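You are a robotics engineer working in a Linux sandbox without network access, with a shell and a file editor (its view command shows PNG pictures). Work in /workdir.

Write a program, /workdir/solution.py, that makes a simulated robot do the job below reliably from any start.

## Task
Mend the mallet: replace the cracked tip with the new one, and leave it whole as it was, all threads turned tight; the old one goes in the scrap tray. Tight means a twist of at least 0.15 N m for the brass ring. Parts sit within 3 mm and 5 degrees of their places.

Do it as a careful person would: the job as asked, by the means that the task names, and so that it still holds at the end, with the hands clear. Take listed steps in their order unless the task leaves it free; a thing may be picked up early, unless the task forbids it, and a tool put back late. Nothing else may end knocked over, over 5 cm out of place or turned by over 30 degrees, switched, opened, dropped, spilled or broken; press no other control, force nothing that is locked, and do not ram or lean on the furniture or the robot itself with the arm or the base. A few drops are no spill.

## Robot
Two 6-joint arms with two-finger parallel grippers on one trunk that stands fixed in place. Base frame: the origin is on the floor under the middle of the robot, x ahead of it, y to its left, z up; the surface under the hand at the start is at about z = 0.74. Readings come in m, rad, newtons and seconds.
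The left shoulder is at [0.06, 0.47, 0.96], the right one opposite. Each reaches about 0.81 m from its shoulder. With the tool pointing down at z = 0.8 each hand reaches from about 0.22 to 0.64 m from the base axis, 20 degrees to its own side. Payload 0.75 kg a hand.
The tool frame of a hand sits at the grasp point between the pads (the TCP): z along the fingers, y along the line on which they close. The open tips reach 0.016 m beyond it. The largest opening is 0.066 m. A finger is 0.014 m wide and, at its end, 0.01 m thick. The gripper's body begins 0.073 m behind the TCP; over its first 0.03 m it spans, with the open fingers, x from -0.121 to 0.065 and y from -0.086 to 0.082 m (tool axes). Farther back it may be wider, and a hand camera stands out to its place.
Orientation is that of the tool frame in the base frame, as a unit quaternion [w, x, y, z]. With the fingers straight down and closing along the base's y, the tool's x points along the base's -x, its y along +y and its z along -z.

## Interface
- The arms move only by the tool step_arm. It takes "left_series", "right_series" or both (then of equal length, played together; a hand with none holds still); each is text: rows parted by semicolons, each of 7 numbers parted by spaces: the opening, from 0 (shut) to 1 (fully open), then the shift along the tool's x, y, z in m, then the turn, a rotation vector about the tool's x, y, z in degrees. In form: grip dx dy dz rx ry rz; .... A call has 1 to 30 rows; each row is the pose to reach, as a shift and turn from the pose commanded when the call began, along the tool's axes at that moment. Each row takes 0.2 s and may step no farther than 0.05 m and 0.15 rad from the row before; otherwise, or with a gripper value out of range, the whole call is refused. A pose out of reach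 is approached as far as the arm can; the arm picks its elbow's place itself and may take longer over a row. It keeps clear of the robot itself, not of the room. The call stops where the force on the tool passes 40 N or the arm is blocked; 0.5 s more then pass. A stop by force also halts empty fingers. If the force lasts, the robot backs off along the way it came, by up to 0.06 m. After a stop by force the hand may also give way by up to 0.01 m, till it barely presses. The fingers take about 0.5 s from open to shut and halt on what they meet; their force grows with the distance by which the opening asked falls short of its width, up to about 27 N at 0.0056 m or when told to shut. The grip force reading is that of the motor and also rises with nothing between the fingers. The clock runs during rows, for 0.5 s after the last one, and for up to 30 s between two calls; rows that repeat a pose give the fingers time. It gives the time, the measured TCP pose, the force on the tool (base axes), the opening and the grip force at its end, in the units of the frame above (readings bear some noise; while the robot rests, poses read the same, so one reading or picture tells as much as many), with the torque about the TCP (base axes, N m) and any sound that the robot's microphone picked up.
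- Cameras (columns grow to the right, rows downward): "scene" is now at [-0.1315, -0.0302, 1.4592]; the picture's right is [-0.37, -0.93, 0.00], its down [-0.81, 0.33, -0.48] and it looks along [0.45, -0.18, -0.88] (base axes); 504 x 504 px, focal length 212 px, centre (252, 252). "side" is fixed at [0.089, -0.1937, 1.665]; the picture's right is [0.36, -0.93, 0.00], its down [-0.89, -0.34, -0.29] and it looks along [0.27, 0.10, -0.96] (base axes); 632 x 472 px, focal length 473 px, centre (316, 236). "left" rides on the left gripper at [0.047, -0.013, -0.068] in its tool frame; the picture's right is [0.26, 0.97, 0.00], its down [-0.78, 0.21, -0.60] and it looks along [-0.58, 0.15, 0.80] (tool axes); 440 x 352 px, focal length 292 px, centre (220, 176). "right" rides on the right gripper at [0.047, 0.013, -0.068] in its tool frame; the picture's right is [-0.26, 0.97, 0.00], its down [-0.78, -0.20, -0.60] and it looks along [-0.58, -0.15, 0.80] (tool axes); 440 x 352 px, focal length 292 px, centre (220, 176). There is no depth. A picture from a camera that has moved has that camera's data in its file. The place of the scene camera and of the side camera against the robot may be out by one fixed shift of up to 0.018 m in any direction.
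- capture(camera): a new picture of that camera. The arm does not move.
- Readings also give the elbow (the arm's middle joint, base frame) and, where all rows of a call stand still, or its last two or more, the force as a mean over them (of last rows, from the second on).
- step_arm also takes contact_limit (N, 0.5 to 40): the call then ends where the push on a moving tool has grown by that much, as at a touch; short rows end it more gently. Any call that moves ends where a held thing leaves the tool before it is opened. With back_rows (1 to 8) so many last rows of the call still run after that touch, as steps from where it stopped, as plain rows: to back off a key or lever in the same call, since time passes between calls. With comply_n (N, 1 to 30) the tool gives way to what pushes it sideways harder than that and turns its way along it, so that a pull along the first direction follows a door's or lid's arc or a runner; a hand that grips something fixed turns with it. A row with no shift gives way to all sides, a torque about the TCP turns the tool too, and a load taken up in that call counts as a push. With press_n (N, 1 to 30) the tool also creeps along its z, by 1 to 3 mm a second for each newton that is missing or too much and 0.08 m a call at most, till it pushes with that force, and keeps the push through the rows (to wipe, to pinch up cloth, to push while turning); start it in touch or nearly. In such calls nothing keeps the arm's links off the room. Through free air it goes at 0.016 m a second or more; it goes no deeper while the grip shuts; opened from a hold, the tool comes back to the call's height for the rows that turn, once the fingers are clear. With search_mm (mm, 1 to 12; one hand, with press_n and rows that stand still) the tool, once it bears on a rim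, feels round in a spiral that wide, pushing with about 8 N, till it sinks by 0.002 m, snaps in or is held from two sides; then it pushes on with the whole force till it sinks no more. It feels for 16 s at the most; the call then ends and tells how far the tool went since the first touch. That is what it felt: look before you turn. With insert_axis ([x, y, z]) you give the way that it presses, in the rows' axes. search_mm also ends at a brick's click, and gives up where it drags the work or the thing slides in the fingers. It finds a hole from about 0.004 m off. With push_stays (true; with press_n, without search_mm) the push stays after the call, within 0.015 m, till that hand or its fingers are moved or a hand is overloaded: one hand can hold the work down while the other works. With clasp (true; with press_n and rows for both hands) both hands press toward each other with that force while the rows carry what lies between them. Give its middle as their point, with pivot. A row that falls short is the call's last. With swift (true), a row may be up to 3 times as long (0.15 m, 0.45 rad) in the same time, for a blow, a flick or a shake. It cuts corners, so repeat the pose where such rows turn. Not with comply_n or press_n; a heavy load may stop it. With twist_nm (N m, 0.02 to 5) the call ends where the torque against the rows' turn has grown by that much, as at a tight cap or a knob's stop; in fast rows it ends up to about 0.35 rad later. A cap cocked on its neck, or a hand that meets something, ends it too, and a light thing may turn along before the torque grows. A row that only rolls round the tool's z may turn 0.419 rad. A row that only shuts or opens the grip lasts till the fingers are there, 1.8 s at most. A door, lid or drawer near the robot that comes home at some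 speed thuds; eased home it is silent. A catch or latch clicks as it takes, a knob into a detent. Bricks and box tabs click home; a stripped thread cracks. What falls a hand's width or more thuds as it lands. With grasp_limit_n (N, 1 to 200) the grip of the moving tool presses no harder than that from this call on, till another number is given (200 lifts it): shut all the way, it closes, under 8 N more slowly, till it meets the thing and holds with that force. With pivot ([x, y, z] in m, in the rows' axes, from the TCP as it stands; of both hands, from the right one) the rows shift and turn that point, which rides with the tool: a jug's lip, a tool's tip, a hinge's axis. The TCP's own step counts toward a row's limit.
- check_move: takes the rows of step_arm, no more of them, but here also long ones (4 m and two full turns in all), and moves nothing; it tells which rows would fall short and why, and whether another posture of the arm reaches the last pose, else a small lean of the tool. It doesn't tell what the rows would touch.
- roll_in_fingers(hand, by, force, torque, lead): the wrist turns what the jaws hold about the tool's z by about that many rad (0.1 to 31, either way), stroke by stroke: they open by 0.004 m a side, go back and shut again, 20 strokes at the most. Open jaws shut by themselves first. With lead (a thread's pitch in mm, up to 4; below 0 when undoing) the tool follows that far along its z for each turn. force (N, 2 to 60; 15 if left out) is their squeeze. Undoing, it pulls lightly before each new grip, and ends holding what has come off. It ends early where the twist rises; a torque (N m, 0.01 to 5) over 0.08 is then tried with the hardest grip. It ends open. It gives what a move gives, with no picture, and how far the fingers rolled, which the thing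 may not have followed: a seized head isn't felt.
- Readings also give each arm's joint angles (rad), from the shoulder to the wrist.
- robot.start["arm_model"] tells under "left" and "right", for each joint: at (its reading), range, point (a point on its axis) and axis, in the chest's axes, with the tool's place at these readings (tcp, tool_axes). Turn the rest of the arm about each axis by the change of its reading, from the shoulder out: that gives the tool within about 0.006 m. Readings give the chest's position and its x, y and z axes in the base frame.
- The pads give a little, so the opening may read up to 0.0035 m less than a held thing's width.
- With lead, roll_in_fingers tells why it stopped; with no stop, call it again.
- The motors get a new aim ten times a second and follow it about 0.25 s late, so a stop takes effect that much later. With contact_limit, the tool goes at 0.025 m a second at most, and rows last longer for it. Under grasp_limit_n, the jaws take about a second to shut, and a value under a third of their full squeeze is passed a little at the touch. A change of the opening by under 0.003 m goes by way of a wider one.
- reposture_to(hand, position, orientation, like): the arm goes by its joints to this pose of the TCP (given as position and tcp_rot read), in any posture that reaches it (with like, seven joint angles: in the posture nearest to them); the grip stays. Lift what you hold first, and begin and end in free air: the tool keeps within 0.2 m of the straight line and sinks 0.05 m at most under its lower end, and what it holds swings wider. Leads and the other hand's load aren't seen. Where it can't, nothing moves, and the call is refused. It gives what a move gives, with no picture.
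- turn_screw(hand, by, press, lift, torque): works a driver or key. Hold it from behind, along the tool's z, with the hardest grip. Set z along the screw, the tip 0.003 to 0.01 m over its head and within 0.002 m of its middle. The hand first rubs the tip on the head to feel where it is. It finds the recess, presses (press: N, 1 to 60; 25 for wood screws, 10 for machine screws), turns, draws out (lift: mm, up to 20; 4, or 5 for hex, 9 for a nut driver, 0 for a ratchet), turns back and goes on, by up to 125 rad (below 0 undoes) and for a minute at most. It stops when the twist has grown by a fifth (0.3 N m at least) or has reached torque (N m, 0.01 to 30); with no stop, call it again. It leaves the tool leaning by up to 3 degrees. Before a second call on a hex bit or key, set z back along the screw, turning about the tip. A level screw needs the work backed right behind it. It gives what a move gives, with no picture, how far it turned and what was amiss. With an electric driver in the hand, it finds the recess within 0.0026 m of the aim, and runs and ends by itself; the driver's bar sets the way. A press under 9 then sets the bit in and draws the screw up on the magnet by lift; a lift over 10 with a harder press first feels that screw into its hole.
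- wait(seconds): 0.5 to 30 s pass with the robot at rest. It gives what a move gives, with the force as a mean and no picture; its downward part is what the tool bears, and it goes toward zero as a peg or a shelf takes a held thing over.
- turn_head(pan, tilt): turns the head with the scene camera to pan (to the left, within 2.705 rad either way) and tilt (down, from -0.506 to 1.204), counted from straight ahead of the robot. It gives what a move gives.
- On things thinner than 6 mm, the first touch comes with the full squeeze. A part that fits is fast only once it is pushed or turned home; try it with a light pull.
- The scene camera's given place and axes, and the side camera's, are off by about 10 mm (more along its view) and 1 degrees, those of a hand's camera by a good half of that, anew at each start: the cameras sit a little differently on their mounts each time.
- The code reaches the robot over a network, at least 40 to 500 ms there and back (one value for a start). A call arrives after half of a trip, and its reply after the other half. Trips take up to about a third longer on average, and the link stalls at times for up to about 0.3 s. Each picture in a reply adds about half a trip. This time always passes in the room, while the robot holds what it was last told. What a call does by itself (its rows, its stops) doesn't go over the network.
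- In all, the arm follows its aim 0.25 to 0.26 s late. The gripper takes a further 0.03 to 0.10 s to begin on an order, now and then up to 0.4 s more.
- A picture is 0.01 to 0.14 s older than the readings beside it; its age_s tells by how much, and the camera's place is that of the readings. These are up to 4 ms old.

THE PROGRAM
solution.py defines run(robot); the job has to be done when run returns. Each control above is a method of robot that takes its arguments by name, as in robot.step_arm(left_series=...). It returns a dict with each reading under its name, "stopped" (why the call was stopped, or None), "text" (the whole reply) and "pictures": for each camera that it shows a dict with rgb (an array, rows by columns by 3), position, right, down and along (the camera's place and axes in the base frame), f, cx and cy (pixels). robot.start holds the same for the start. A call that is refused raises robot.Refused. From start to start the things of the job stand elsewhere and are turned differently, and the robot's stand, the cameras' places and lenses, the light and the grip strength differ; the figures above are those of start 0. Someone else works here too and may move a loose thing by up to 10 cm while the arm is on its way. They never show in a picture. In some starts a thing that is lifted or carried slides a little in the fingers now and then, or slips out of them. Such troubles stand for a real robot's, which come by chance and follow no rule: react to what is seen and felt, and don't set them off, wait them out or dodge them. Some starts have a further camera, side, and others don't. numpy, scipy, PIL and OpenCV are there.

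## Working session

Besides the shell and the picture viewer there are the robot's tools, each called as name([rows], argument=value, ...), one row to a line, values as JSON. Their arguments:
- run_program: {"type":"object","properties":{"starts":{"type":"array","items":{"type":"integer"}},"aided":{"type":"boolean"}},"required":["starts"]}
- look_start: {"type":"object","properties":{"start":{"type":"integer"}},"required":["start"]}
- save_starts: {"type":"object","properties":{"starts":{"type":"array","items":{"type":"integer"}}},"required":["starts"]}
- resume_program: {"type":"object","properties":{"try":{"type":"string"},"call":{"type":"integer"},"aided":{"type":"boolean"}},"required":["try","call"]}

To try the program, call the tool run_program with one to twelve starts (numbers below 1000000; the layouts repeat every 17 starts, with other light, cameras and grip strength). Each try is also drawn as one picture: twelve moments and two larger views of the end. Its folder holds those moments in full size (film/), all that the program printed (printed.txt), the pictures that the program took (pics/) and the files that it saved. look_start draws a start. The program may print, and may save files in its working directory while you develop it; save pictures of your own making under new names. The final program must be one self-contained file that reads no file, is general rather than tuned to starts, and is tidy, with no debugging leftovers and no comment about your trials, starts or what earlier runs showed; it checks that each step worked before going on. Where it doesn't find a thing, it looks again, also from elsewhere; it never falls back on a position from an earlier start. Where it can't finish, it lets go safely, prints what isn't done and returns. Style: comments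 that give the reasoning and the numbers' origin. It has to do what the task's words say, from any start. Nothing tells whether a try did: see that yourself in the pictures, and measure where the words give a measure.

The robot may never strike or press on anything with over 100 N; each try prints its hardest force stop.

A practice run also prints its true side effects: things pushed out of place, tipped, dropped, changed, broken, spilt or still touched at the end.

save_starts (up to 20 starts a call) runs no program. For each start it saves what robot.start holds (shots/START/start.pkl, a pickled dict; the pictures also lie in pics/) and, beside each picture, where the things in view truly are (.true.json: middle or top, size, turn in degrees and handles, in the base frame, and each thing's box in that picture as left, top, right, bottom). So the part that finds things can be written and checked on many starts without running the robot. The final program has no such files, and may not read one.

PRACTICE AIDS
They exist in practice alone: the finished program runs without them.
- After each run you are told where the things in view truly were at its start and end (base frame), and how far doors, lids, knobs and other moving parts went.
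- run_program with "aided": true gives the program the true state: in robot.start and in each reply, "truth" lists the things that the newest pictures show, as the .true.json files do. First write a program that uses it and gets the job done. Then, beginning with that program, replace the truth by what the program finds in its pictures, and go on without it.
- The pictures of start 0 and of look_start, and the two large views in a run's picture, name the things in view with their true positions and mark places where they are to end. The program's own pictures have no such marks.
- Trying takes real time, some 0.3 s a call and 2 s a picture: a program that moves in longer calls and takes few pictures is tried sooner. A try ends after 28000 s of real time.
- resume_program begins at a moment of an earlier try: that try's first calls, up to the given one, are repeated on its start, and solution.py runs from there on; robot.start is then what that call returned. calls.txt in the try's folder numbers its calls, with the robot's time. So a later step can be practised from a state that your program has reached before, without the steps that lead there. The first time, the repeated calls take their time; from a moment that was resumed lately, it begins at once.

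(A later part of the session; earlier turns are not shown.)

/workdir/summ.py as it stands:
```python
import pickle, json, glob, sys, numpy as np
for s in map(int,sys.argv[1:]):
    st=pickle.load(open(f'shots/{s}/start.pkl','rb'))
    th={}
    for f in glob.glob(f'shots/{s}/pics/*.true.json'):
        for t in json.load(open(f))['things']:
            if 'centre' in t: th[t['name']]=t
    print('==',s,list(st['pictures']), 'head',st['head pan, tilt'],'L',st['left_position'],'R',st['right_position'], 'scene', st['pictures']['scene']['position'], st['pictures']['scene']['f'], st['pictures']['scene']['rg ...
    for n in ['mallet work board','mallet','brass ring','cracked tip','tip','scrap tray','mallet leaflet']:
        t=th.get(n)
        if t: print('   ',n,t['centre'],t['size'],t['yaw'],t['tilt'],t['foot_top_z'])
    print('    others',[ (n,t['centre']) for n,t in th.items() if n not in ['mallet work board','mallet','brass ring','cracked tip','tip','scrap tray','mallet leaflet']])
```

View /workdir/tmp/a.png

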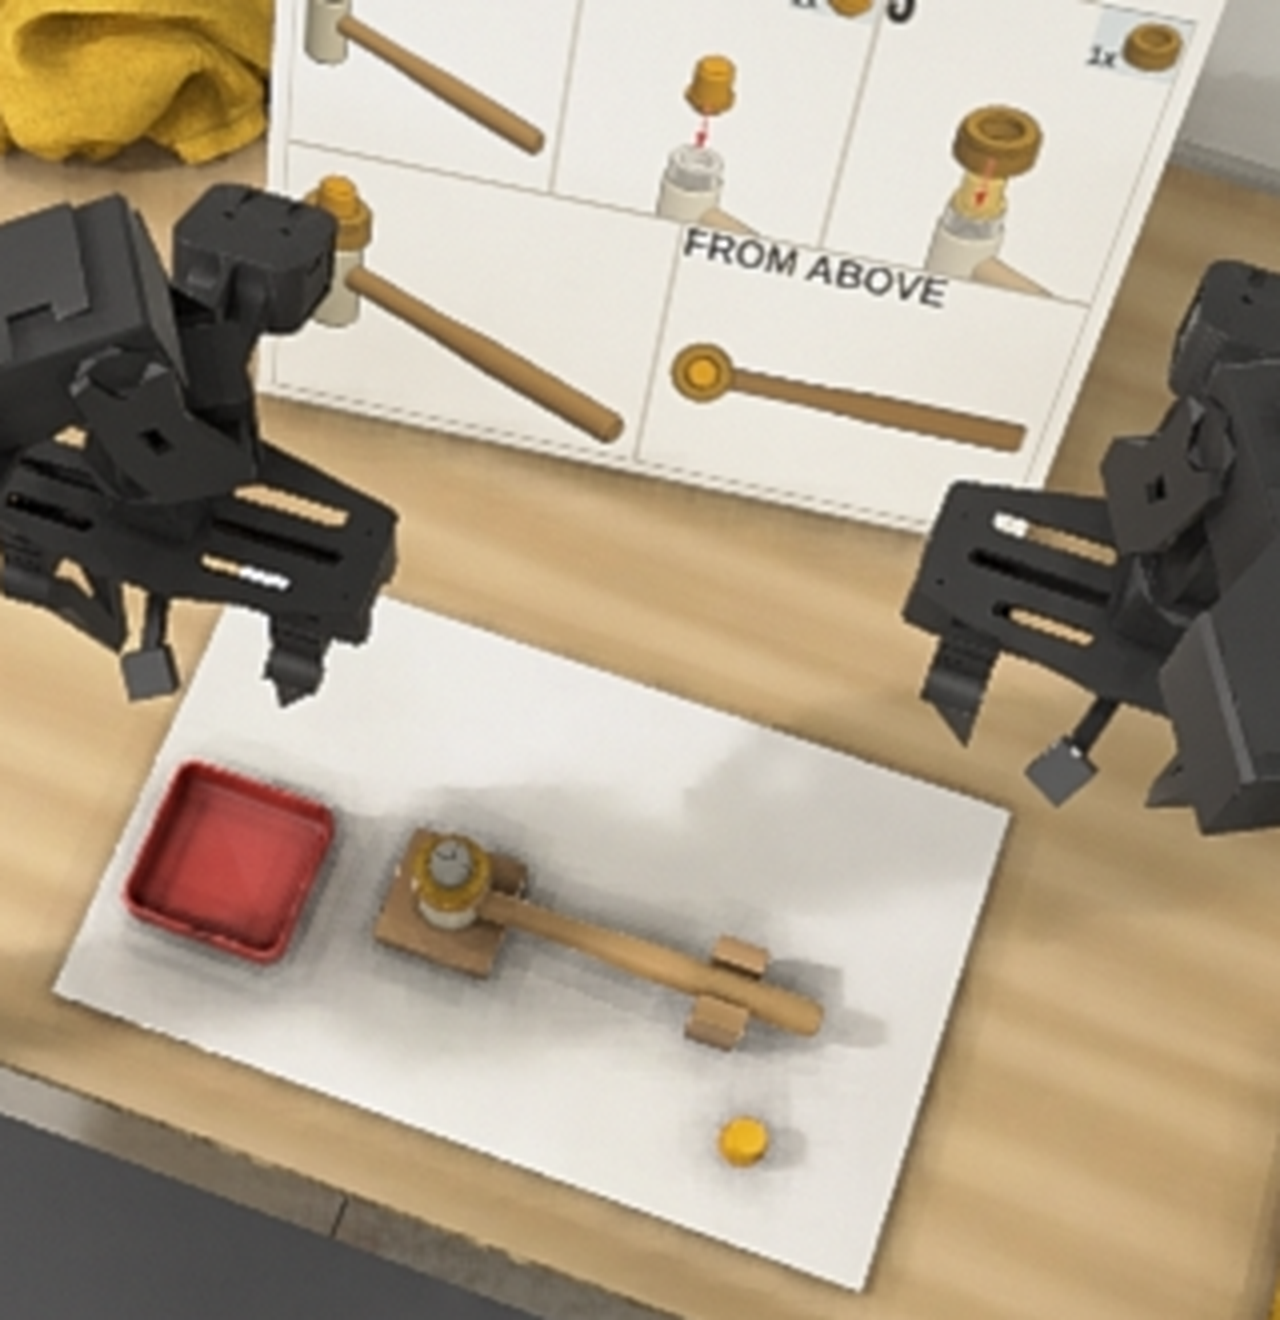

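View /workdir/tmp/b.png

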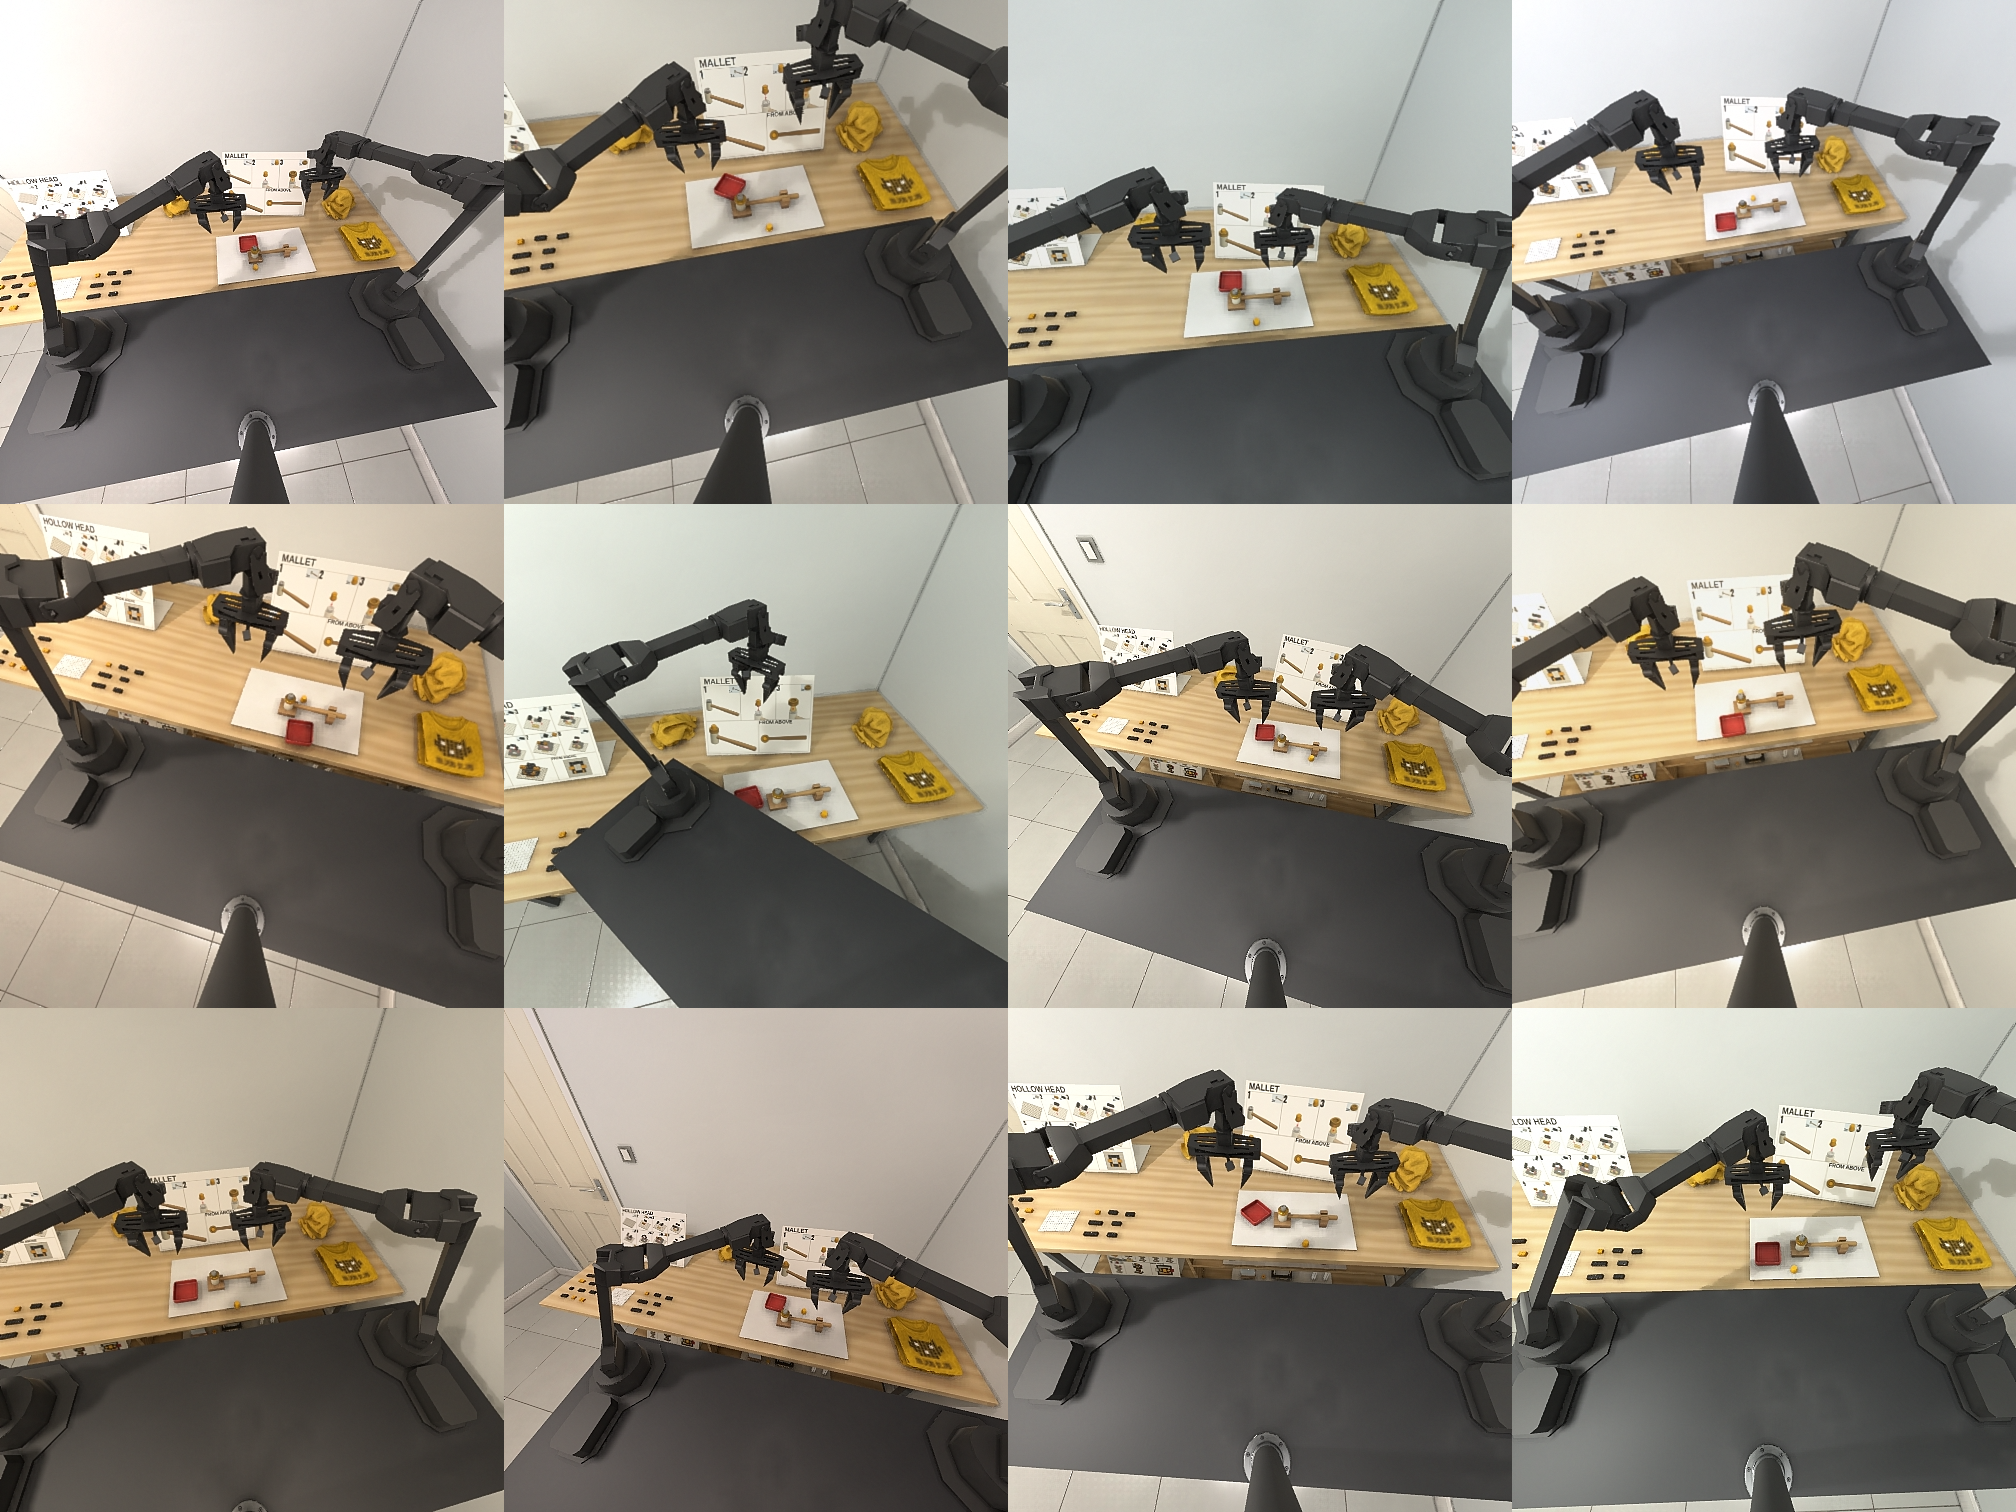

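look_start(start=15)

```text
time_s: 0.0
left_position: [0.3258, 0.1381, 1.0566]
left_tcp_rot: [-0.007, 0.001, 1.0, 0.009]
left_force: [0.6, 0.1, -0.7]
left_ft_torque: [-0.02, -0.04, -0.04]
left_grip_width: 0.0656
left_grasp_force: 0.1
left_joint angles: [0.895, 0.246, 0.0, 1.258, 0.002, 1.66, 0.892]
left_elbow: [0.1445, 0.3683, 1.2351]
right_position: [0.379, -0.1735, 0.9793]
right_tcp_rot: [-0.007, -0.001, 1.0, -0.008]
right_force: [0.3, -0.7, -0.4]
right_ft_torque: [0.03, 0.0, -0.03]
right_grip_width: 0.0659
right_grasp_force: 0.1
right_joint angles: [0.749, 0.293, 0.0, 1.447, -0.002, 1.422, 0.747]
right_elbow: [0.1629, -0.3701, 1.2298]
chest position: [0.0001, 0.0001, 0.96]
chest axes: [[1.0, 0.0, 0.0], [0.0, 1.0, 0.0], [0.0, 0.0, 1.0]]
head pan, tilt: [0.187, 0.824]
pictures: runs/002_start15/pics/000_scene.png, runs/002_start15/pics/000_right.png, runs/002_start15/pics/000_left.png, runs/002_start15/pics/000_side.png
```

```bash
cd /workdir; python3 -c "
from PIL import Image
ims=[Image.open(f'shots/{s}/pics/000_side.png') for s in [1,2,3,4,6,9,12,15,16]]
W=Image.new('RGB',(660*3,500*3))
for i,m in enumerate(ims): print(m.size); W.paste(m,(660*(i%3),500*(i//3)))
W.save('tmp/b.png')
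"
```

```text
(632, 472)
(632, 472)
(632, 472)
(632, 472)
(632, 472)
(632, 472)
(632, 472)
(632, 472)
(632, 472)
```

View /workdir/tmp/b.png

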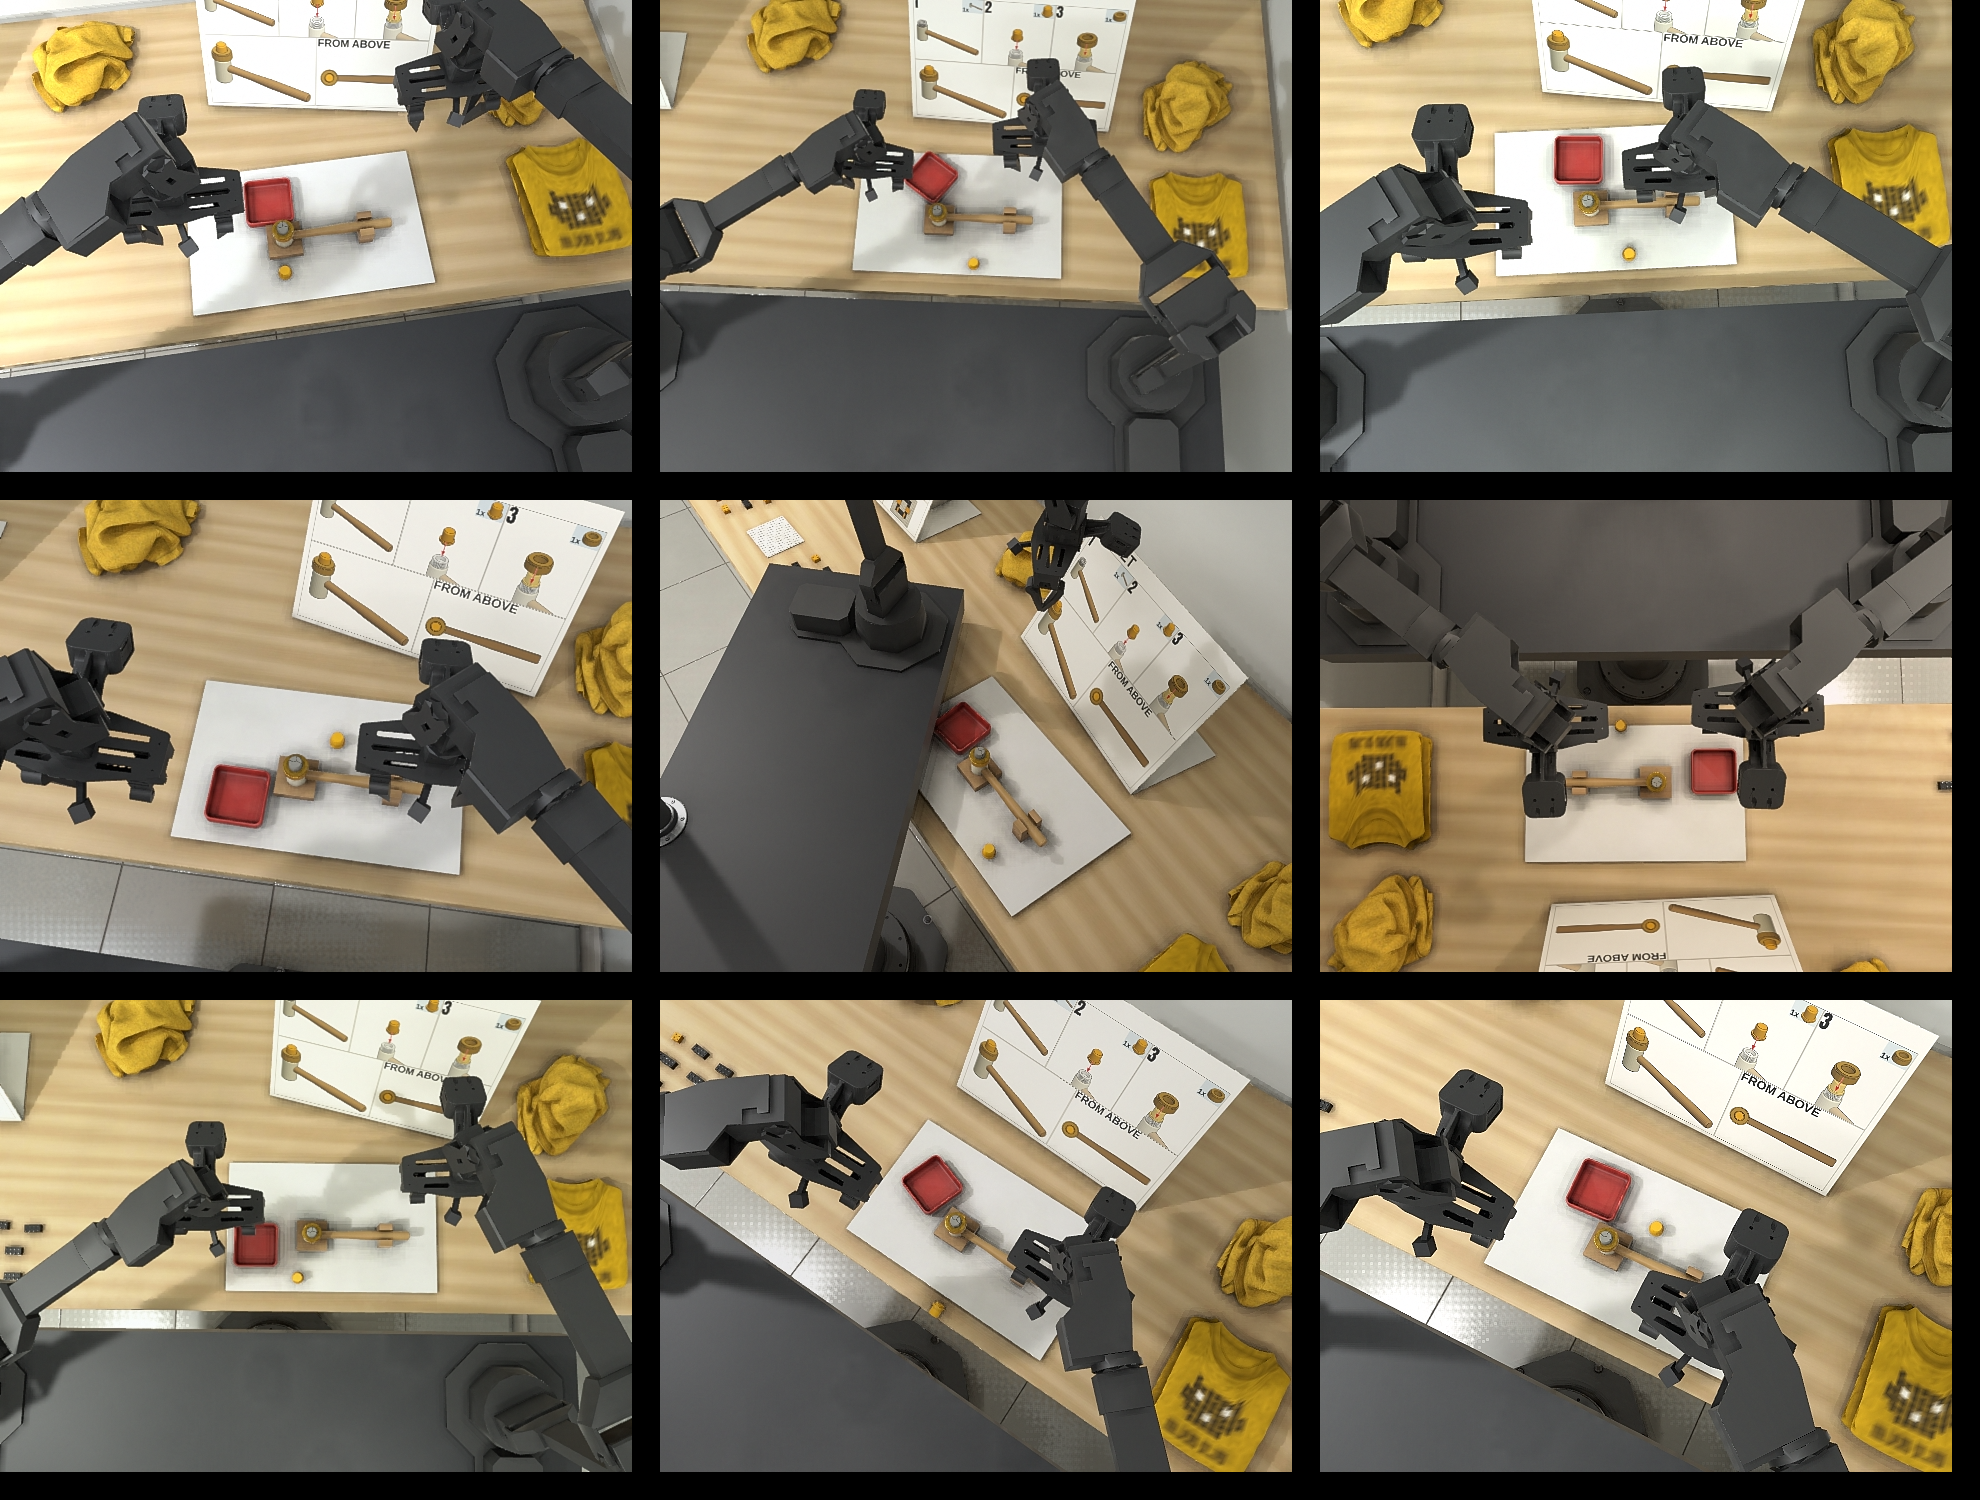

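save_starts(starts=[17,18,19,20,21,22,23,24,25,26,27,28,29,30,31,32,33,49,66,40])

```text
shots/17: start.pkl, pics/000_scene.true.json, pics/000_right.true.json, pics/000_left.true.json, pics/000_side.true.json
shots/18: start.pkl, pics/000_scene.true.json, pics/000_right.true.json, pics/000_left.true.json, pics/000_side.true.json
shots/19: start.pkl, pics/000_scene.true.json, pics/000_right.true.json, pics/000_left.true.json, pics/000_side.true.json
shots/20: start.pkl, pics/000_scene.true.json, pics/000_right.true.json, pics/000_left.true.json, pics/000_side.true.json
shots/21: start.pkl, pics/000_scene.true.json, pics/000_right.true.json, pics/000_left.true.json, pics/000_side.true.json
shots/22: start.pkl, pics/000_scene.true.json, pics/000_right.true.json, pics/000_left.true.json, pics/000_side.true.json
shots/23: start.pkl, pics/000_scene.true.json, pics/000_right.true.json, pics/000_left.true.json, pics/000_side.true.json
shots/24: start.pkl, pics/000_scene.true.json, pics/000_right.true.json, pics/000_left.true.json, pics/000_side.true.json
shots/25: start.pkl, pics/000_scene.true.json, pics/000_right.true.json, pics/000_left.true.json, pics/000_side.true.json
shots/26: start.pkl, pics/000_scene.true.json, pics/000_right.true.json, pics/000_left.true.json, pics/000_side.true.json
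shots/27: start.pkl, pics/000_scene.true.json, pics/000_right.true.json, pics/000_left.true.json, pics/000_side.true.json
shots/28: start.pkl, pics/000_scene.true.json, pics/000_right.true.json, pics/000_left.true.json, pics/000_side.true.json
shots/29: start.pkl, pics/000_scene.true.json, pics/000_right.true.json, pics/000_left.true.json, pics/000_side.true.json
shots/30: start.pkl, pics/000_scene.true.json, pics/000_right.true.json, pics/000_left.true.json, pics/000_side.true.json
shots/31: start.pkl, pics/000_scene.true.json, pics/000_right.true.json, pics/000_left.true.json, pics/000_side.true.json
shots/32: start.pkl, pics/000_scene.true.json, pics/000_right.true.json, pics/000_left.true.json, pics/000_side.true.json
shots/33: start.pkl, pics/000_scene.true.json, pics/000_right.true.json, pics/000_left.true.json, pics/000_side.true.json
shots/49: start.pkl, pics/000_scene.true.json, pics/000_right.true.json, pics/000_left.true.json, pics/000_side.true.json
shots/66: start.pkl, pics/000_scene.true.json, pics/000_right.true.json, pics/000_left.true.json, pics/000_side.true.json
shots/40: start.pkl, pics/000_scene.true.json, pics/000_right.true.json, pics/000_left.true.json, pics/000_side.true.json
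```

```bash
cd /workdir; python3 summ.py 17 18 23 26 32 49 66 40 | cut -c1-250; python3 summ.py $(seq 17 33) | grep '==' | cut -c1-60;  python3 summ.py $(seq 17 33) | grep '  tip'; python3 -c "import mujoco; print(mujoco.__version__)"
```

```text
== 17 ['scene', 'right', 'left', 'side'] head [-0.323, 0.949] L [0.3467, 0.0679, 0.9782] R [0.4566, -0.361, 0.9999] scene [-0.1198 -0.0291  1.4694] 230.6 (504, 504, 3) 291.6 (352, 440, 3) [-0.0, 0.0003, 0.96]
    mallet work board [0.38, -0.12, 0.765] [0.42, 0.26, 0.05] -90.0 0 [0.74, 0.79]
    mallet [0.36, -0.167, 0.777] [0.204, 0.03, 0.058] -90.0 0 [0.748, 0.806]
    brass ring [0.36, -0.08, 0.805] [0.037, 0.037, 0.014] -90.0 0 [0.798, 0.812]
    cracked tip [0.36, -0.08, 0.813] [0.024, 0.024, 0.024] -90.0 0 [0.801, 0.825]
    tip [0.297, -0.254, 0.76] [0.024, 0.024, 0.024] 160.0 0 [0.748, 0.772]
    scrap tray [0.34, 0.03, 0.759] [0.085, 0.085, 0.022] -90.0 0 [0.748, 0.77]
    mallet leaflet [0.723, -0.072, 0.873] [0.42, 0.193, 0.265] -83.0 0 [0.74, 1.005]
    others [('folded yellow t-shirt', [0.38, -0.601, 0.75]), ('crumpled yellow t-shirt', [0.638, -0.587, 0.773])]
== 18 ['scene', 'right', 'left', 'side'] head [-0.054, 1.016] L [0.3404, 0.0937, 0.979] R [0.3991, -0.2968, 1.0545] scene [-0.121  -0.0047  1.4636] 241.8 (504, 504, 3) 291.6 (352, 440, 3) [-0.0001, 0.0001, 0.96]
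    mallet work board [0.38, -0.12, 0.765] [0.42, 0.26, 0.05] -90.0 0 [0.74, 0.79]
    mallet [0.36, -0.167, 0.777] [0.204, 0.03, 0.058] -90.0 0 [0.748, 0.806]
    brass ring [0.36, -0.08, 0.805] [0.037, 0.037, 0.014] -90.0 0 [0.798, 0.812]
    cracked tip [0.36, -0.08, 0.813] [0.024, 0.024, 0.024] -90.0 0 [0.801, 0.825]
    tip [0.301, -0.074, 0.76] [0.024, 0.024, 0.024] -17.0 0 [0.748, 0.772]
    scrap tray [0.434, -0.06, 0.759] [0.085, 0.085, 0.022] 89.0 0 [0.748, 0.77]
    mallet leaflet [0.722, -0.189, 0.873] [0.42, 0.193, 0.265] -100.0 0 [0.74, 1.005]
    others [('folded yellow t-shirt', [0.38, -0.601, 0.75]), ('black two-by-four brick', [0.37, 0.479, 0.746])]
== 23 ['scene', 'right', 'left', 'side'] head [0.613, 0.86] L [0.3604, 0.4723, 1.0488] R [0.3947, -0.4687, 1.0343] scene [-0.1258  0.057   1.478 ] 229.6 (504, 504, 3) 291.6 (352, 440, 3) [0.0001, 0.0001, 0.9601]
    mallet work board [0.318, 0.219, 0.765] [0.42, 0.26, 0.05] -45.0 0 [0.74, 0.79]
    mallet [0.337, 0.172, 0.777] [0.204, 0.03, 0.058] -45.0 0 [0.748, 0.806]
    brass ring [0.276, 0.233, 0.805] [0.037, 0.037, 0.014] -45.0 0 [0.798, 0.812]
    cracked tip [0.276, 0.233, 0.813] [0.024, 0.024, 0.024] -45.0 0 [0.801, 0.825]
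    tip [0.32, 0.079, 0.76] [0.024, 0.024, 0.024] 15.0 0 [0.748, 0.772]
    scrap tray [0.226, 0.315, 0.759] [0.085, 0.085, 0.022] -128.0 0 [0.748, 0.77]
    mallet leaflet [0.506, 0.465, 0.873] [0.42, 0.193, 0.265] -53.0 0 [0.74, 1.005]
    others [('crumpled yellow t-shirt', [0.328, 0.789, 0.767])]
== 26 ['scene', 'right', 'left', 'side'] head [-0.122, 0.846] L [0.3802, 0.172, 0.9793] R [0.3349, -0.1087, 1.0029] scene [-0.1074 -0.0122  1.4794] 224.1 (504, 504, 3) 291.6 (352, 440, 3) [-0.0001, 0.0001, 0.9602]
    mallet work board [0.43, -0.02, 0.765] [0.42, 0.26, 0.05] -90.0 0 [0.74, 0.79]
    mallet [0.41, -0.067, 0.777] [0.204, 0.03, 0.058] -90.0 0 [0.748, 0.806]
    brass ring [0.41, 0.02, 0.805] [0.037, 0.037, 0.014] -90.0 0 [0.798, 0.812]
    cracked tip [0.41, 0.02, 0.813] [0.024, 0.024, 0.024] -90.0 0 [0.801, 0.825]
    tip [0.302, -0.046, 0.76] [0.024, 0.024, 0.024] -60.0 0 [0.748, 0.772]
    scrap tray [0.39, 0.13, 0.759] [0.085, 0.085, 0.022] -90.0 0 [0.748, 0.77]
    mallet leaflet [0.727, 0.035, 0.873] [0.42, 0.193, 0.265] -88.0 0 [0.74, 1.005]
    others []
== 32 ['scene', 'right', 'left', 'side'] head [-0.269, 0.859] L [0.3248, 0.1398, 1.0032] R [0.319, -0.1522, 1.0206] scene [-0.1112 -0.0265  1.4782] 191.0 (504, 504, 3) 291.6 (352, 440, 3) [-0.0001, -0.0001, 0.96]
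    mallet work board [0.43, -0.02, 0.765] [0.42, 0.26, 0.05] -90.0 0 [0.74, 0.79]
    mallet [0.41, -0.067, 0.777] [0.204, 0.03, 0.058] -90.0 0 [0.748, 0.806]
    brass ring [0.41, 0.02, 0.805] [0.037, 0.037, 0.014] -90.0 0 [0.798, 0.812]
    cracked tip [0.41, 0.02, 0.813] [0.024, 0.024, 0.024] -90.0 0 [0.801, 0.825]
    tip [0.272, -0.032, 0.751] [0.024, 0.024, 0.024] -97.0 100 [0.732, 0.769]
    scrap tray [0.453, 0.104, 0.759] [0.085, 0.085, 0.022] -19.0 0 [0.748, 0.77]
    others [('folded yellow t-shirt', [0.42, -0.505, 0.771])]
== 49 ['scene', 'right', 'left', 'side'] head [-0.063, 0.929] L [0.3318, 0.1214, 0.9789] R [0.2775, -0.0795, 1.0673] scene [-0.1134 -0.006   1.4714] 196.5 (504, 504, 3) 291.6 (352, 440, 3) [-0.0, 0.0001, 0.9599]
    mallet work board [0.43, -0.02, 0.765] [0.42, 0.26, 0.05] -90.0 0 [0.74, 0.79]
    mallet [0.41, -0.067, 0.777] [0.204, 0.03, 0.058] -90.0 0 [0.748, 0.806]
    brass ring [0.41, 0.02, 0.805] [0.037, 0.037, 0.014] -90.0 0 [0.798, 0.812]
    cracked tip [0.41, 0.02, 0.813] [0.024, 0.024, 0.024] -90.0 0 [0.801, 0.825]
    tip [0.272, -0.032, 0.751] [0.024, 0.024, 0.024] -97.0 100 [0.732, 0.769]
    scrap tray [0.453, 0.104, 0.759] [0.085, 0.085, 0.022] -19.0 0 [0.748, 0.77]
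    mallet leaflet [0.735, -0.029, 0.873] [0.42, 0.193, 0.265] -93.0 0 [0.74, 1.005]
    others []
== 66 ['scene', 'right', 'left', 'side'] head [0.211, 0.904] L [0.3639, 0.2057, 1.0025] R [0.3869, -0.1539, 0.9787] scene [-0.1133  0.0201  1.4738] 234.9 (504, 504, 3) 291.6 (352, 440, 3) [-0.0001, 0.0003, 0.96]
    mallet work board [0.43, -0.02, 0.765] [0.42, 0.26, 0.05] -90.0 0 [0.74, 0.79]
    mallet [0.41, -0.067, 0.777] [0.204, 0.03, 0.058] -90.0 0 [0.748, 0.806]
    brass ring [0.41, 0.02, 0.805] [0.037, 0.037, 0.014] -90.0 0 [0.798, 0.812]
    cracked tip [0.41, 0.02, 0.813] [0.024, 0.024, 0.024] -90.0 0 [0.801, 0.825]
    tip [0.272, -0.032, 0.751] [0.024, 0.024, 0.024] -97.0 100 [0.732, 0.769]
    scrap tray [0.453, 0.104, 0.759] [0.085, 0.085, 0.022] -19.0 0 [0.748, 0.77]
    mallet leaflet [0.735, -0.029, 0.873] [0.42, 0.193, 0.265] -93.0 0 [0.74, 1.005]
    others [('folded yellow t-shirt', [0.43, -0.5, 0.75])]
== 40 ['scene', 'right', 'left', 'side'] head [0.627, 1.045] L [0.2944, 0.383, 1.089] R [0.3946, -0.4687, 1.0343] scene [-0.1395  0.0488  1.461 ] 212.8 (504, 504, 3) 291.6 (352, 440, 3) [-0.0, 0.0001, 0.9601]
    mallet work board [0.318, 0.219, 0.765] [0.42, 0.26, 0.05] -45.0 0 [0.74, 0.79]
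    mallet [0.337, 0.172, 0.777] [0.204, 0.03, 0.058] -45.0 0 [0.748, 0.806]
    brass ring [0.276, 0.233, 0.805] [0.037, 0.037, 0.014] -45.0 0 [0.798, 0.812]
    cracked tip [0.276, 0.233, 0.813] [0.024, 0.024, 0.024] -45.0 0 [0.801, 0.825]
    tip [0.32, 0.079, 0.76] [0.024, 0.024, 0.024] 15.0 0 [0.748, 0.772]
    scrap tray [0.226, 0.315, 0.759] [0.085, 0.085, 0.022] -128.0 0 [0.748, 0.77]
    mallet leaflet [0.506, 0.465, 0.873] [0.42, 0.193, 0.265] -53.0 0 [0.74, 1.005]
    others []
== 17 ['scene', 'right', 'left', 'side'] head [-0.323, 0.949
== 18 ['scene', 'right', 'left', 'side'] head [-0.054, 1.016
== 19 ['scene', 'right', 'left', 'side'] head [0.017, 0.951]
== 20 ['scene', 'right', 'left', 'side'] head [0.188, 1.033]
== 21 ['scene', 'right', 'left', 'side'] head [0.129, 0.738]
== 22 ['scene', 'right', 'left', 'side'] head [-0.098, 1.031
== 23 ['scene', 'right', 'left', 'side'] head [0.613, 0.86] 
== 24 ['scene', 'right', 'left', 'side'] head [0.056, 0.843]
== 25 ['scene', 'right', 'left', 'side'] head [-0.143, 0.913
== 26 ['scene', 'right', 'left', 'side'] head [-0.122, 0.846
== 27 ['scene', 'right', 'left', 'side'] head [0.195, 0.686]
== 28 ['scene', 'right', 'left', 'side'] head [0.101, 0.922]
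== 29 ['scene', 'right', 'left', 'side'] head [-0.358, 0.888
== 30 ['scene', 'right', 'left', 'side'] head [-0.044, 0.925
== 31 ['scene', 'right', 'left', 'side'] head [0.086, 1.011]
== 32 ['scene', 'right', 'left', 'side'] head [-0.269, 0.859
== 33 ['scene', 'right', 'left', 'side'] head [0.183, 0.885]
    tip [0.297, -0.254, 0.76] [0.024, 0.024, 0.024] 160.0 0 [0.748, 0.772]
    tip [0.301, -0.074, 0.76] [0.024, 0.024, 0.024] -17.0 0 [0.748, 0.772]
    tip [0.271, -0.154, 0.76] [0.024, 0.024, 0.024] 100.0 0 [0.748, 0.772]
    tip [0.276, -0.043, 0.76] [0.024, 0.024, 0.024] 174.0 0 [0.748, 0.772]
    tip [0.528, -0.083, 0.76] [0.024, 0.024, 0.024] 28.0 0 [0.748, 0.772]
    tip [0.458, -0.025, 0.76] [0.024, 0.024, 0.024] -27.0 0 [0.748, 0.772]
    tip [0.32, 0.079, 0.76] [0.024, 0.024, 0.024] 15.0 0 [0.748, 0.772]
    tip [0.417, -0.062, 0.76] [0.024, 0.024, 0.024] 16.0 0 [0.748, 0.772]
    tip [0.526, -0.034, 0.76] [0.024, 0.024, 0.024] 137.0 0 [0.748, 0.772]
    tip [0.302, -0.046, 0.76] [0.024, 0.024, 0.024] -60.0 0 [0.748, 0.772]
    tip [0.471, -0.06, 0.76] [0.024, 0.024, 0.024] -59.0 0 [0.748, 0.772]
    tip [0.359, -0.108, 0.76] [0.024, 0.024, 0.024] 99.0 0 [0.748, 0.772]
    tip [0.277, -0.103, 0.76] [0.024, 0.024, 0.024] 81.0 0 [0.748, 0.772]
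    tip [0.313, -0.058, 0.76] [0.024, 0.024, 0.024] -85.0 0 [0.748, 0.772]
    tip [0.332, -0.045, 0.76] [0.024, 0.024, 0.024] -112.0 0 [0.748, 0.772]
    tip [0.272, -0.032, 0.751] [0.024, 0.024, 0.024] -97.0 100 [0.732, 0.769]
    tip [0.47, -0.037, 0.76] [0.024, 0.024, 0.024] 41.0 0 [0.748, 0.772]
3.10.0
```

```bash
cd /workdir; mkdir -p dev; cat > dev/lib0.py <<'E'
import numpy as np, pickle, time, os
from scipy.spatial.transform import Rotation as Rot
np.set_printoptions(precision=4, suppress=True, linewidth=160)
def q2R(q): return Rot.from_quat([q[1],q[2],q[3],q[0]]).as_matrix()
DOWN=np.diag([-1.,1,-1])
def Rz(a): return Rot.from_rotvec([0,0,a]).as_matrix()
LOG=[]
def log(tag,r):
    LOG.append((tag,r))
def dump():
    pickle.dump(LOG,open('log.pkl','wb'))
class Arm:
    def __init__(s,robot,side):
        s.robot=robot; s.side=side; s.r=robot.start
        s.p=np.array(s.r[side+'_position']); s.R=q2R(s.r[side+'_tcp_rot']); s.g=1.0
    def pos(s): return np.array(s.r[s.side+'_position'])
    def rot(s): return q2R(s.r[s.side+'_tcp_rot'])
    def go(s,p=None,R=None,g=None,step=0.03,hold=0,tag='',**kw):
        p=s.p if p is None else np.array(p,float); R=s.R if R is None else R
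        if g is not None: s.g=g
        d=s.R.T@(p-s.p); w=Rot.from_matrix(s.R.T@R).as_rotvec()
        n=int(max(1,np.ceil(np.linalg.norm(d)/step),np.ceil(np.linalg.norm(w)/0.13)))
        rows=[[s.g,*(d*k/n),*np.degrees(w*k/n)] for k in range(1,n+1)]
        rows+= [rows[-1]]*hold
        txt='; '.join(' '.join('%.5f'%v for v in r) for r in rows)
        t=time.time()
        s.r=s.robot.step_arm(**{s.side+'_series':txt},**kw)
        s.p=p; s.R=R
        log(tag,s.r)
        print(tag,'t',s.r['time_s'],'cmd',p,'err',1000*(s.pos()-p),'rot',np.degrees(Rot.from_matrix(s.rot()@R.T).as_rotvec()),'F',s.r[s.side+'_force'],'w',s.r[s.side+'_grip_width'],s.r['stopped'],list(s.r.get('pictures',{})),'real %.1f'%(time.time()-t))
        return s.r
def truth(r,name):
    for t in r.get('truth',[]):
        if t['name']==name and 'centre' in t: return t
E
cat > dev/e1.py <<'E'
def run(robot):
    print([m for m in dir(robot) if not m.startswith('_')])
    print(robot.start.keys()); print(robot.start['truth'])
    L=Arm(robot,'left'); R=Arm(robot,'right')
    ring=np.array([0.36,-0.08,0.805])
    L.go([0.33,0.25,1.02],tag='park'); print(L.r['text']); print(L.r.keys())
    def cap(tag):
        r=robot.capture(camera='right'); log(tag,r); return r
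    R.go(ring+[0,0,0.2],DOWN,tag='above'); r=cap('a'); print(r['text']); print(r.keys())
    R.go(ring+[0,0,0.12],DOWN,tag='above'); cap('b')
    R.go(ring+[0,0,0.06],DOWN,tag='above'); cap('c')
    R.go(ring+[0,0,0.04],DOWN,tag='above'); cap('d')
    for a in (45,90,-45,-90):
        R.go(ring+[0,0,0.05],Rz(np.radians(a))@DOWN,tag='above'); cap('e')
    R.go(ring+[0,0,0.05],DOWN,tag='above'); cap('e')
    tip=np.array([0.297,-0.254,0.76])
    R.go(tip+[0,0,0.10],DOWN,tag='tip'); cap('f')
    R.go(tip+[0,0,0.04],DOWN,tag='tip'); cap('f')
    for g in (0.6,0.3,0.0):
        R.go(g=g,tag='grip'); cap('g')
    dump()
E
cat dev/lib0.py dev/e1.py > solution.py
```

```text
(no output)
```

run_program(starts=[0], aided=true)

```text
start 0: the program ran to its end; ended at 30 s after 29 calls; force stops 0; side effects: none; picture: runs/004_start0/film.png
truly, at the start (base frame, m): tip middle [0.297, -0.254, 0.76], turned 160.0 degrees; brass ring middle [0.36, -0.08, 0.805], turned -90.0 degrees; cracked tip middle [0.36, -0.08, 0.813], turned -90.0 degrees; scrap tray top [0.34, 0.03, 0.752], turned -90.0 degrees; scrap tray middle [0.34, 0.03, 0.759], turned -90.0 degrees; mallet middle [0.36, -0.167, 0.777], turned -90.0 degrees; mallet work board middle [0.38, -0.12, 0.765], turned -90.0 degrees; folded yellow t-shirt middle [0.37, -0.605, 0.771], turned -89.0 degrees; mallet leaflet middle [0.723, -0.072, 0.873], turned -83.0 degrees; folded yellow t-shirt middle [0.38, -0.601, 0.75], turned -91.0 degrees
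truly, at the end (base frame, m): tip middle [0.297, -0.254, 0.76], turned 160.0 degrees; brass ring middle [0.36, -0.08, 0.805], turned -90.0 degrees; cracked tip middle [0.36, -0.08, 0.813], turned -90.0 degrees; scrap tray top [0.34, 0.03, 0.752], turned -90.0 degrees; mallet middle [0.36, -0.167, 0.777], turned -90.0 degrees; mallet work board middle [0.38, -0.12, 0.765], turned -90.0 degrees; scrap tray middle [0.34, 0.03, 0.759], turned -90.0 degrees; black two-by-four brick middle [0.37, 0.479, 0.746], turned -88.0 degrees; folded yellow t-shirt middle [0.38, -0.601, 0.75], turned -91.0 degrees; folded yellow t-shirt middle [0.37, -0.605, 0.771], turned -89.0 degrees; black two-by-four brick middle [0.324, 0.514, 0.746], turned 88.0 degrees; black two-by-four brick middle [0.274, 0.512, 0.746], turned -90.0 degrees; black two-by-four brick middle [0.376, 0.545, 0.746], turned 86.0 degrees; black two-by-six brick middle [0.324, 0.591, 0.746], turned -91.0 degrees; black two-by-six brick middle [0.274, 0.588, 0.746], turned 92.0 degrees; mallet leaflet middle [0.723, -0.072, 0.873], turned -83.0 degrees
[-0.0, 0.0, 0.9601]
chest axes: [[1.0, 0.0, 0.0], [0.0, 1.0, 0.0], [0.0, 0.0, 1.0]]
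head pan, tilt: [-0.38, 1.066]
dict_keys(['stopped', 'text', 'time_s', 'left_position', 'left_tcp_rot', 'left_force', 'left_ft_torque', 'left_grip_width', 'left_grasp_force', 'left_joint angles', 'left_elbow', 'right_position', 'right_tcp_rot', 'right_force', 'right_ft_torque', 'right_grip_width', 'right_grasp_force', 'right_joint angles', 'right_elbow', "left joints allow a turn about the tool's z of", 'chest position', 'chest axes', 'head pan, tilt', 'truth', 'pictures'])
above t 4.4 cmd [ 0.36  -0.08   1.005] err [ 0.7 -2.6 -1.3] rot [-0.6875 -0.2292  0.1146] F [-6.7, -9.2, -4.4] w 0.0661 None [] real 1.7
taken
dict_keys(['stopped', 'text', 'taken', 'truth', 'pictures'])
above t 5.8 cmd [ 0.36  -0.08   0.925] err [3.2 0.7 4.8] rot [-0.1146 -0.6875 -0.1146] F [1.9, 0.8, 3.2] w 0.0661 None [] real 0.8
above t 7.1 cmd [ 0.36  -0.08   0.865] err [3.  0.3 2.8] rot [-0.1146 -0.6875  0.1146] F [0.7, 1.5, 2.7] w 0.0661 None [] real 0.8
above t 8.1 cmd [ 0.36  -0.08   0.845] err [2.6 0.1 3.1] rot [-0.1146 -0.6875  0.1146] F [1.5, 1.3, 3.1] w 0.0661 None [] real 0.6
above t 10.3 cmd [ 0.36  -0.08   0.855] err [ 0.1 -4.  -8.9] rot [-1.234  -0.015  -0.3332] F [-0.6, 0.1, -2.7] w 0.0661 None [] real 1.2
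above t 12.5 cmd [ 0.36  -0.08   0.855] err [-0.5 -4.2 -7.3] rot [-1.4576  0.3239 -0.4049] F [-3.4, -4.4, -2.7] w 0.0661 None [] real 1.2
above t 17.1 cmd [ 0.36  -0.08   0.855] err [-0.3 -3.4 -6.5] rot [-1.147   0.2269  0.801 ] F [-1.5, -3.2, -1.3] w 0.0661 None [] real 2.4
above t 19.2 cmd [ 0.36  -0.08   0.855] err [ 1.3 -2.1 -6.2] rot [-0.8914 -0.081   0.6483] F [1.0, 1.6, -1.6] w 0.0661 None [] real 1.2
above t 22.6 cmd [ 0.36  -0.08   0.855] err [ 0.3 -2.9 -5.9] rot [-1.1459  0.1146 -0.5729] F [0.9, 1.4, -0.5] w 0.0661 None [] real 1.7
tip t 24.8 cmd [ 0.297 -0.254  0.86 ] err [ 2.7  2.8 -1.6] rot [-0.3438 -0.2292  0.1146] F [5.7, 5.4, -2.3] w 0.0661 None [] real 1.2
tip t 25.9 cmd [ 0.297 -0.254  0.8  ] err [4.4 2.8 4.8] rot [ 0.3438 -0.9167  0.2292] F [0.5, 1.9, 2.0] w 0.0661 None [] real 0.7
grip t 27.1 cmd [ 0.297 -0.254  0.8  ] err [4.6 2.1 2.8] rot [ 0.2292 -0.9167  0.2292] F [0.3, 1.1, 2.1] w 0.0399 None [] real 0.7
grip t 28.3 cmd [ 0.297 -0.254  0.8  ] err [4.1 2.4 2.7] rot [ 0.3438 -0.8021  0.3438] F [-0.2, 0.9, 2.6] w 0.0201 None [] real 0.6
grip t 29.4 cmd [ 0.297 -0.254  0.8  ] err [4.8 2.2 2.5] rot [ 0.3438 -1.0313  0.2292] F [2.5, 0.8, 1.4] w 0.0 None [] real 0.6
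```

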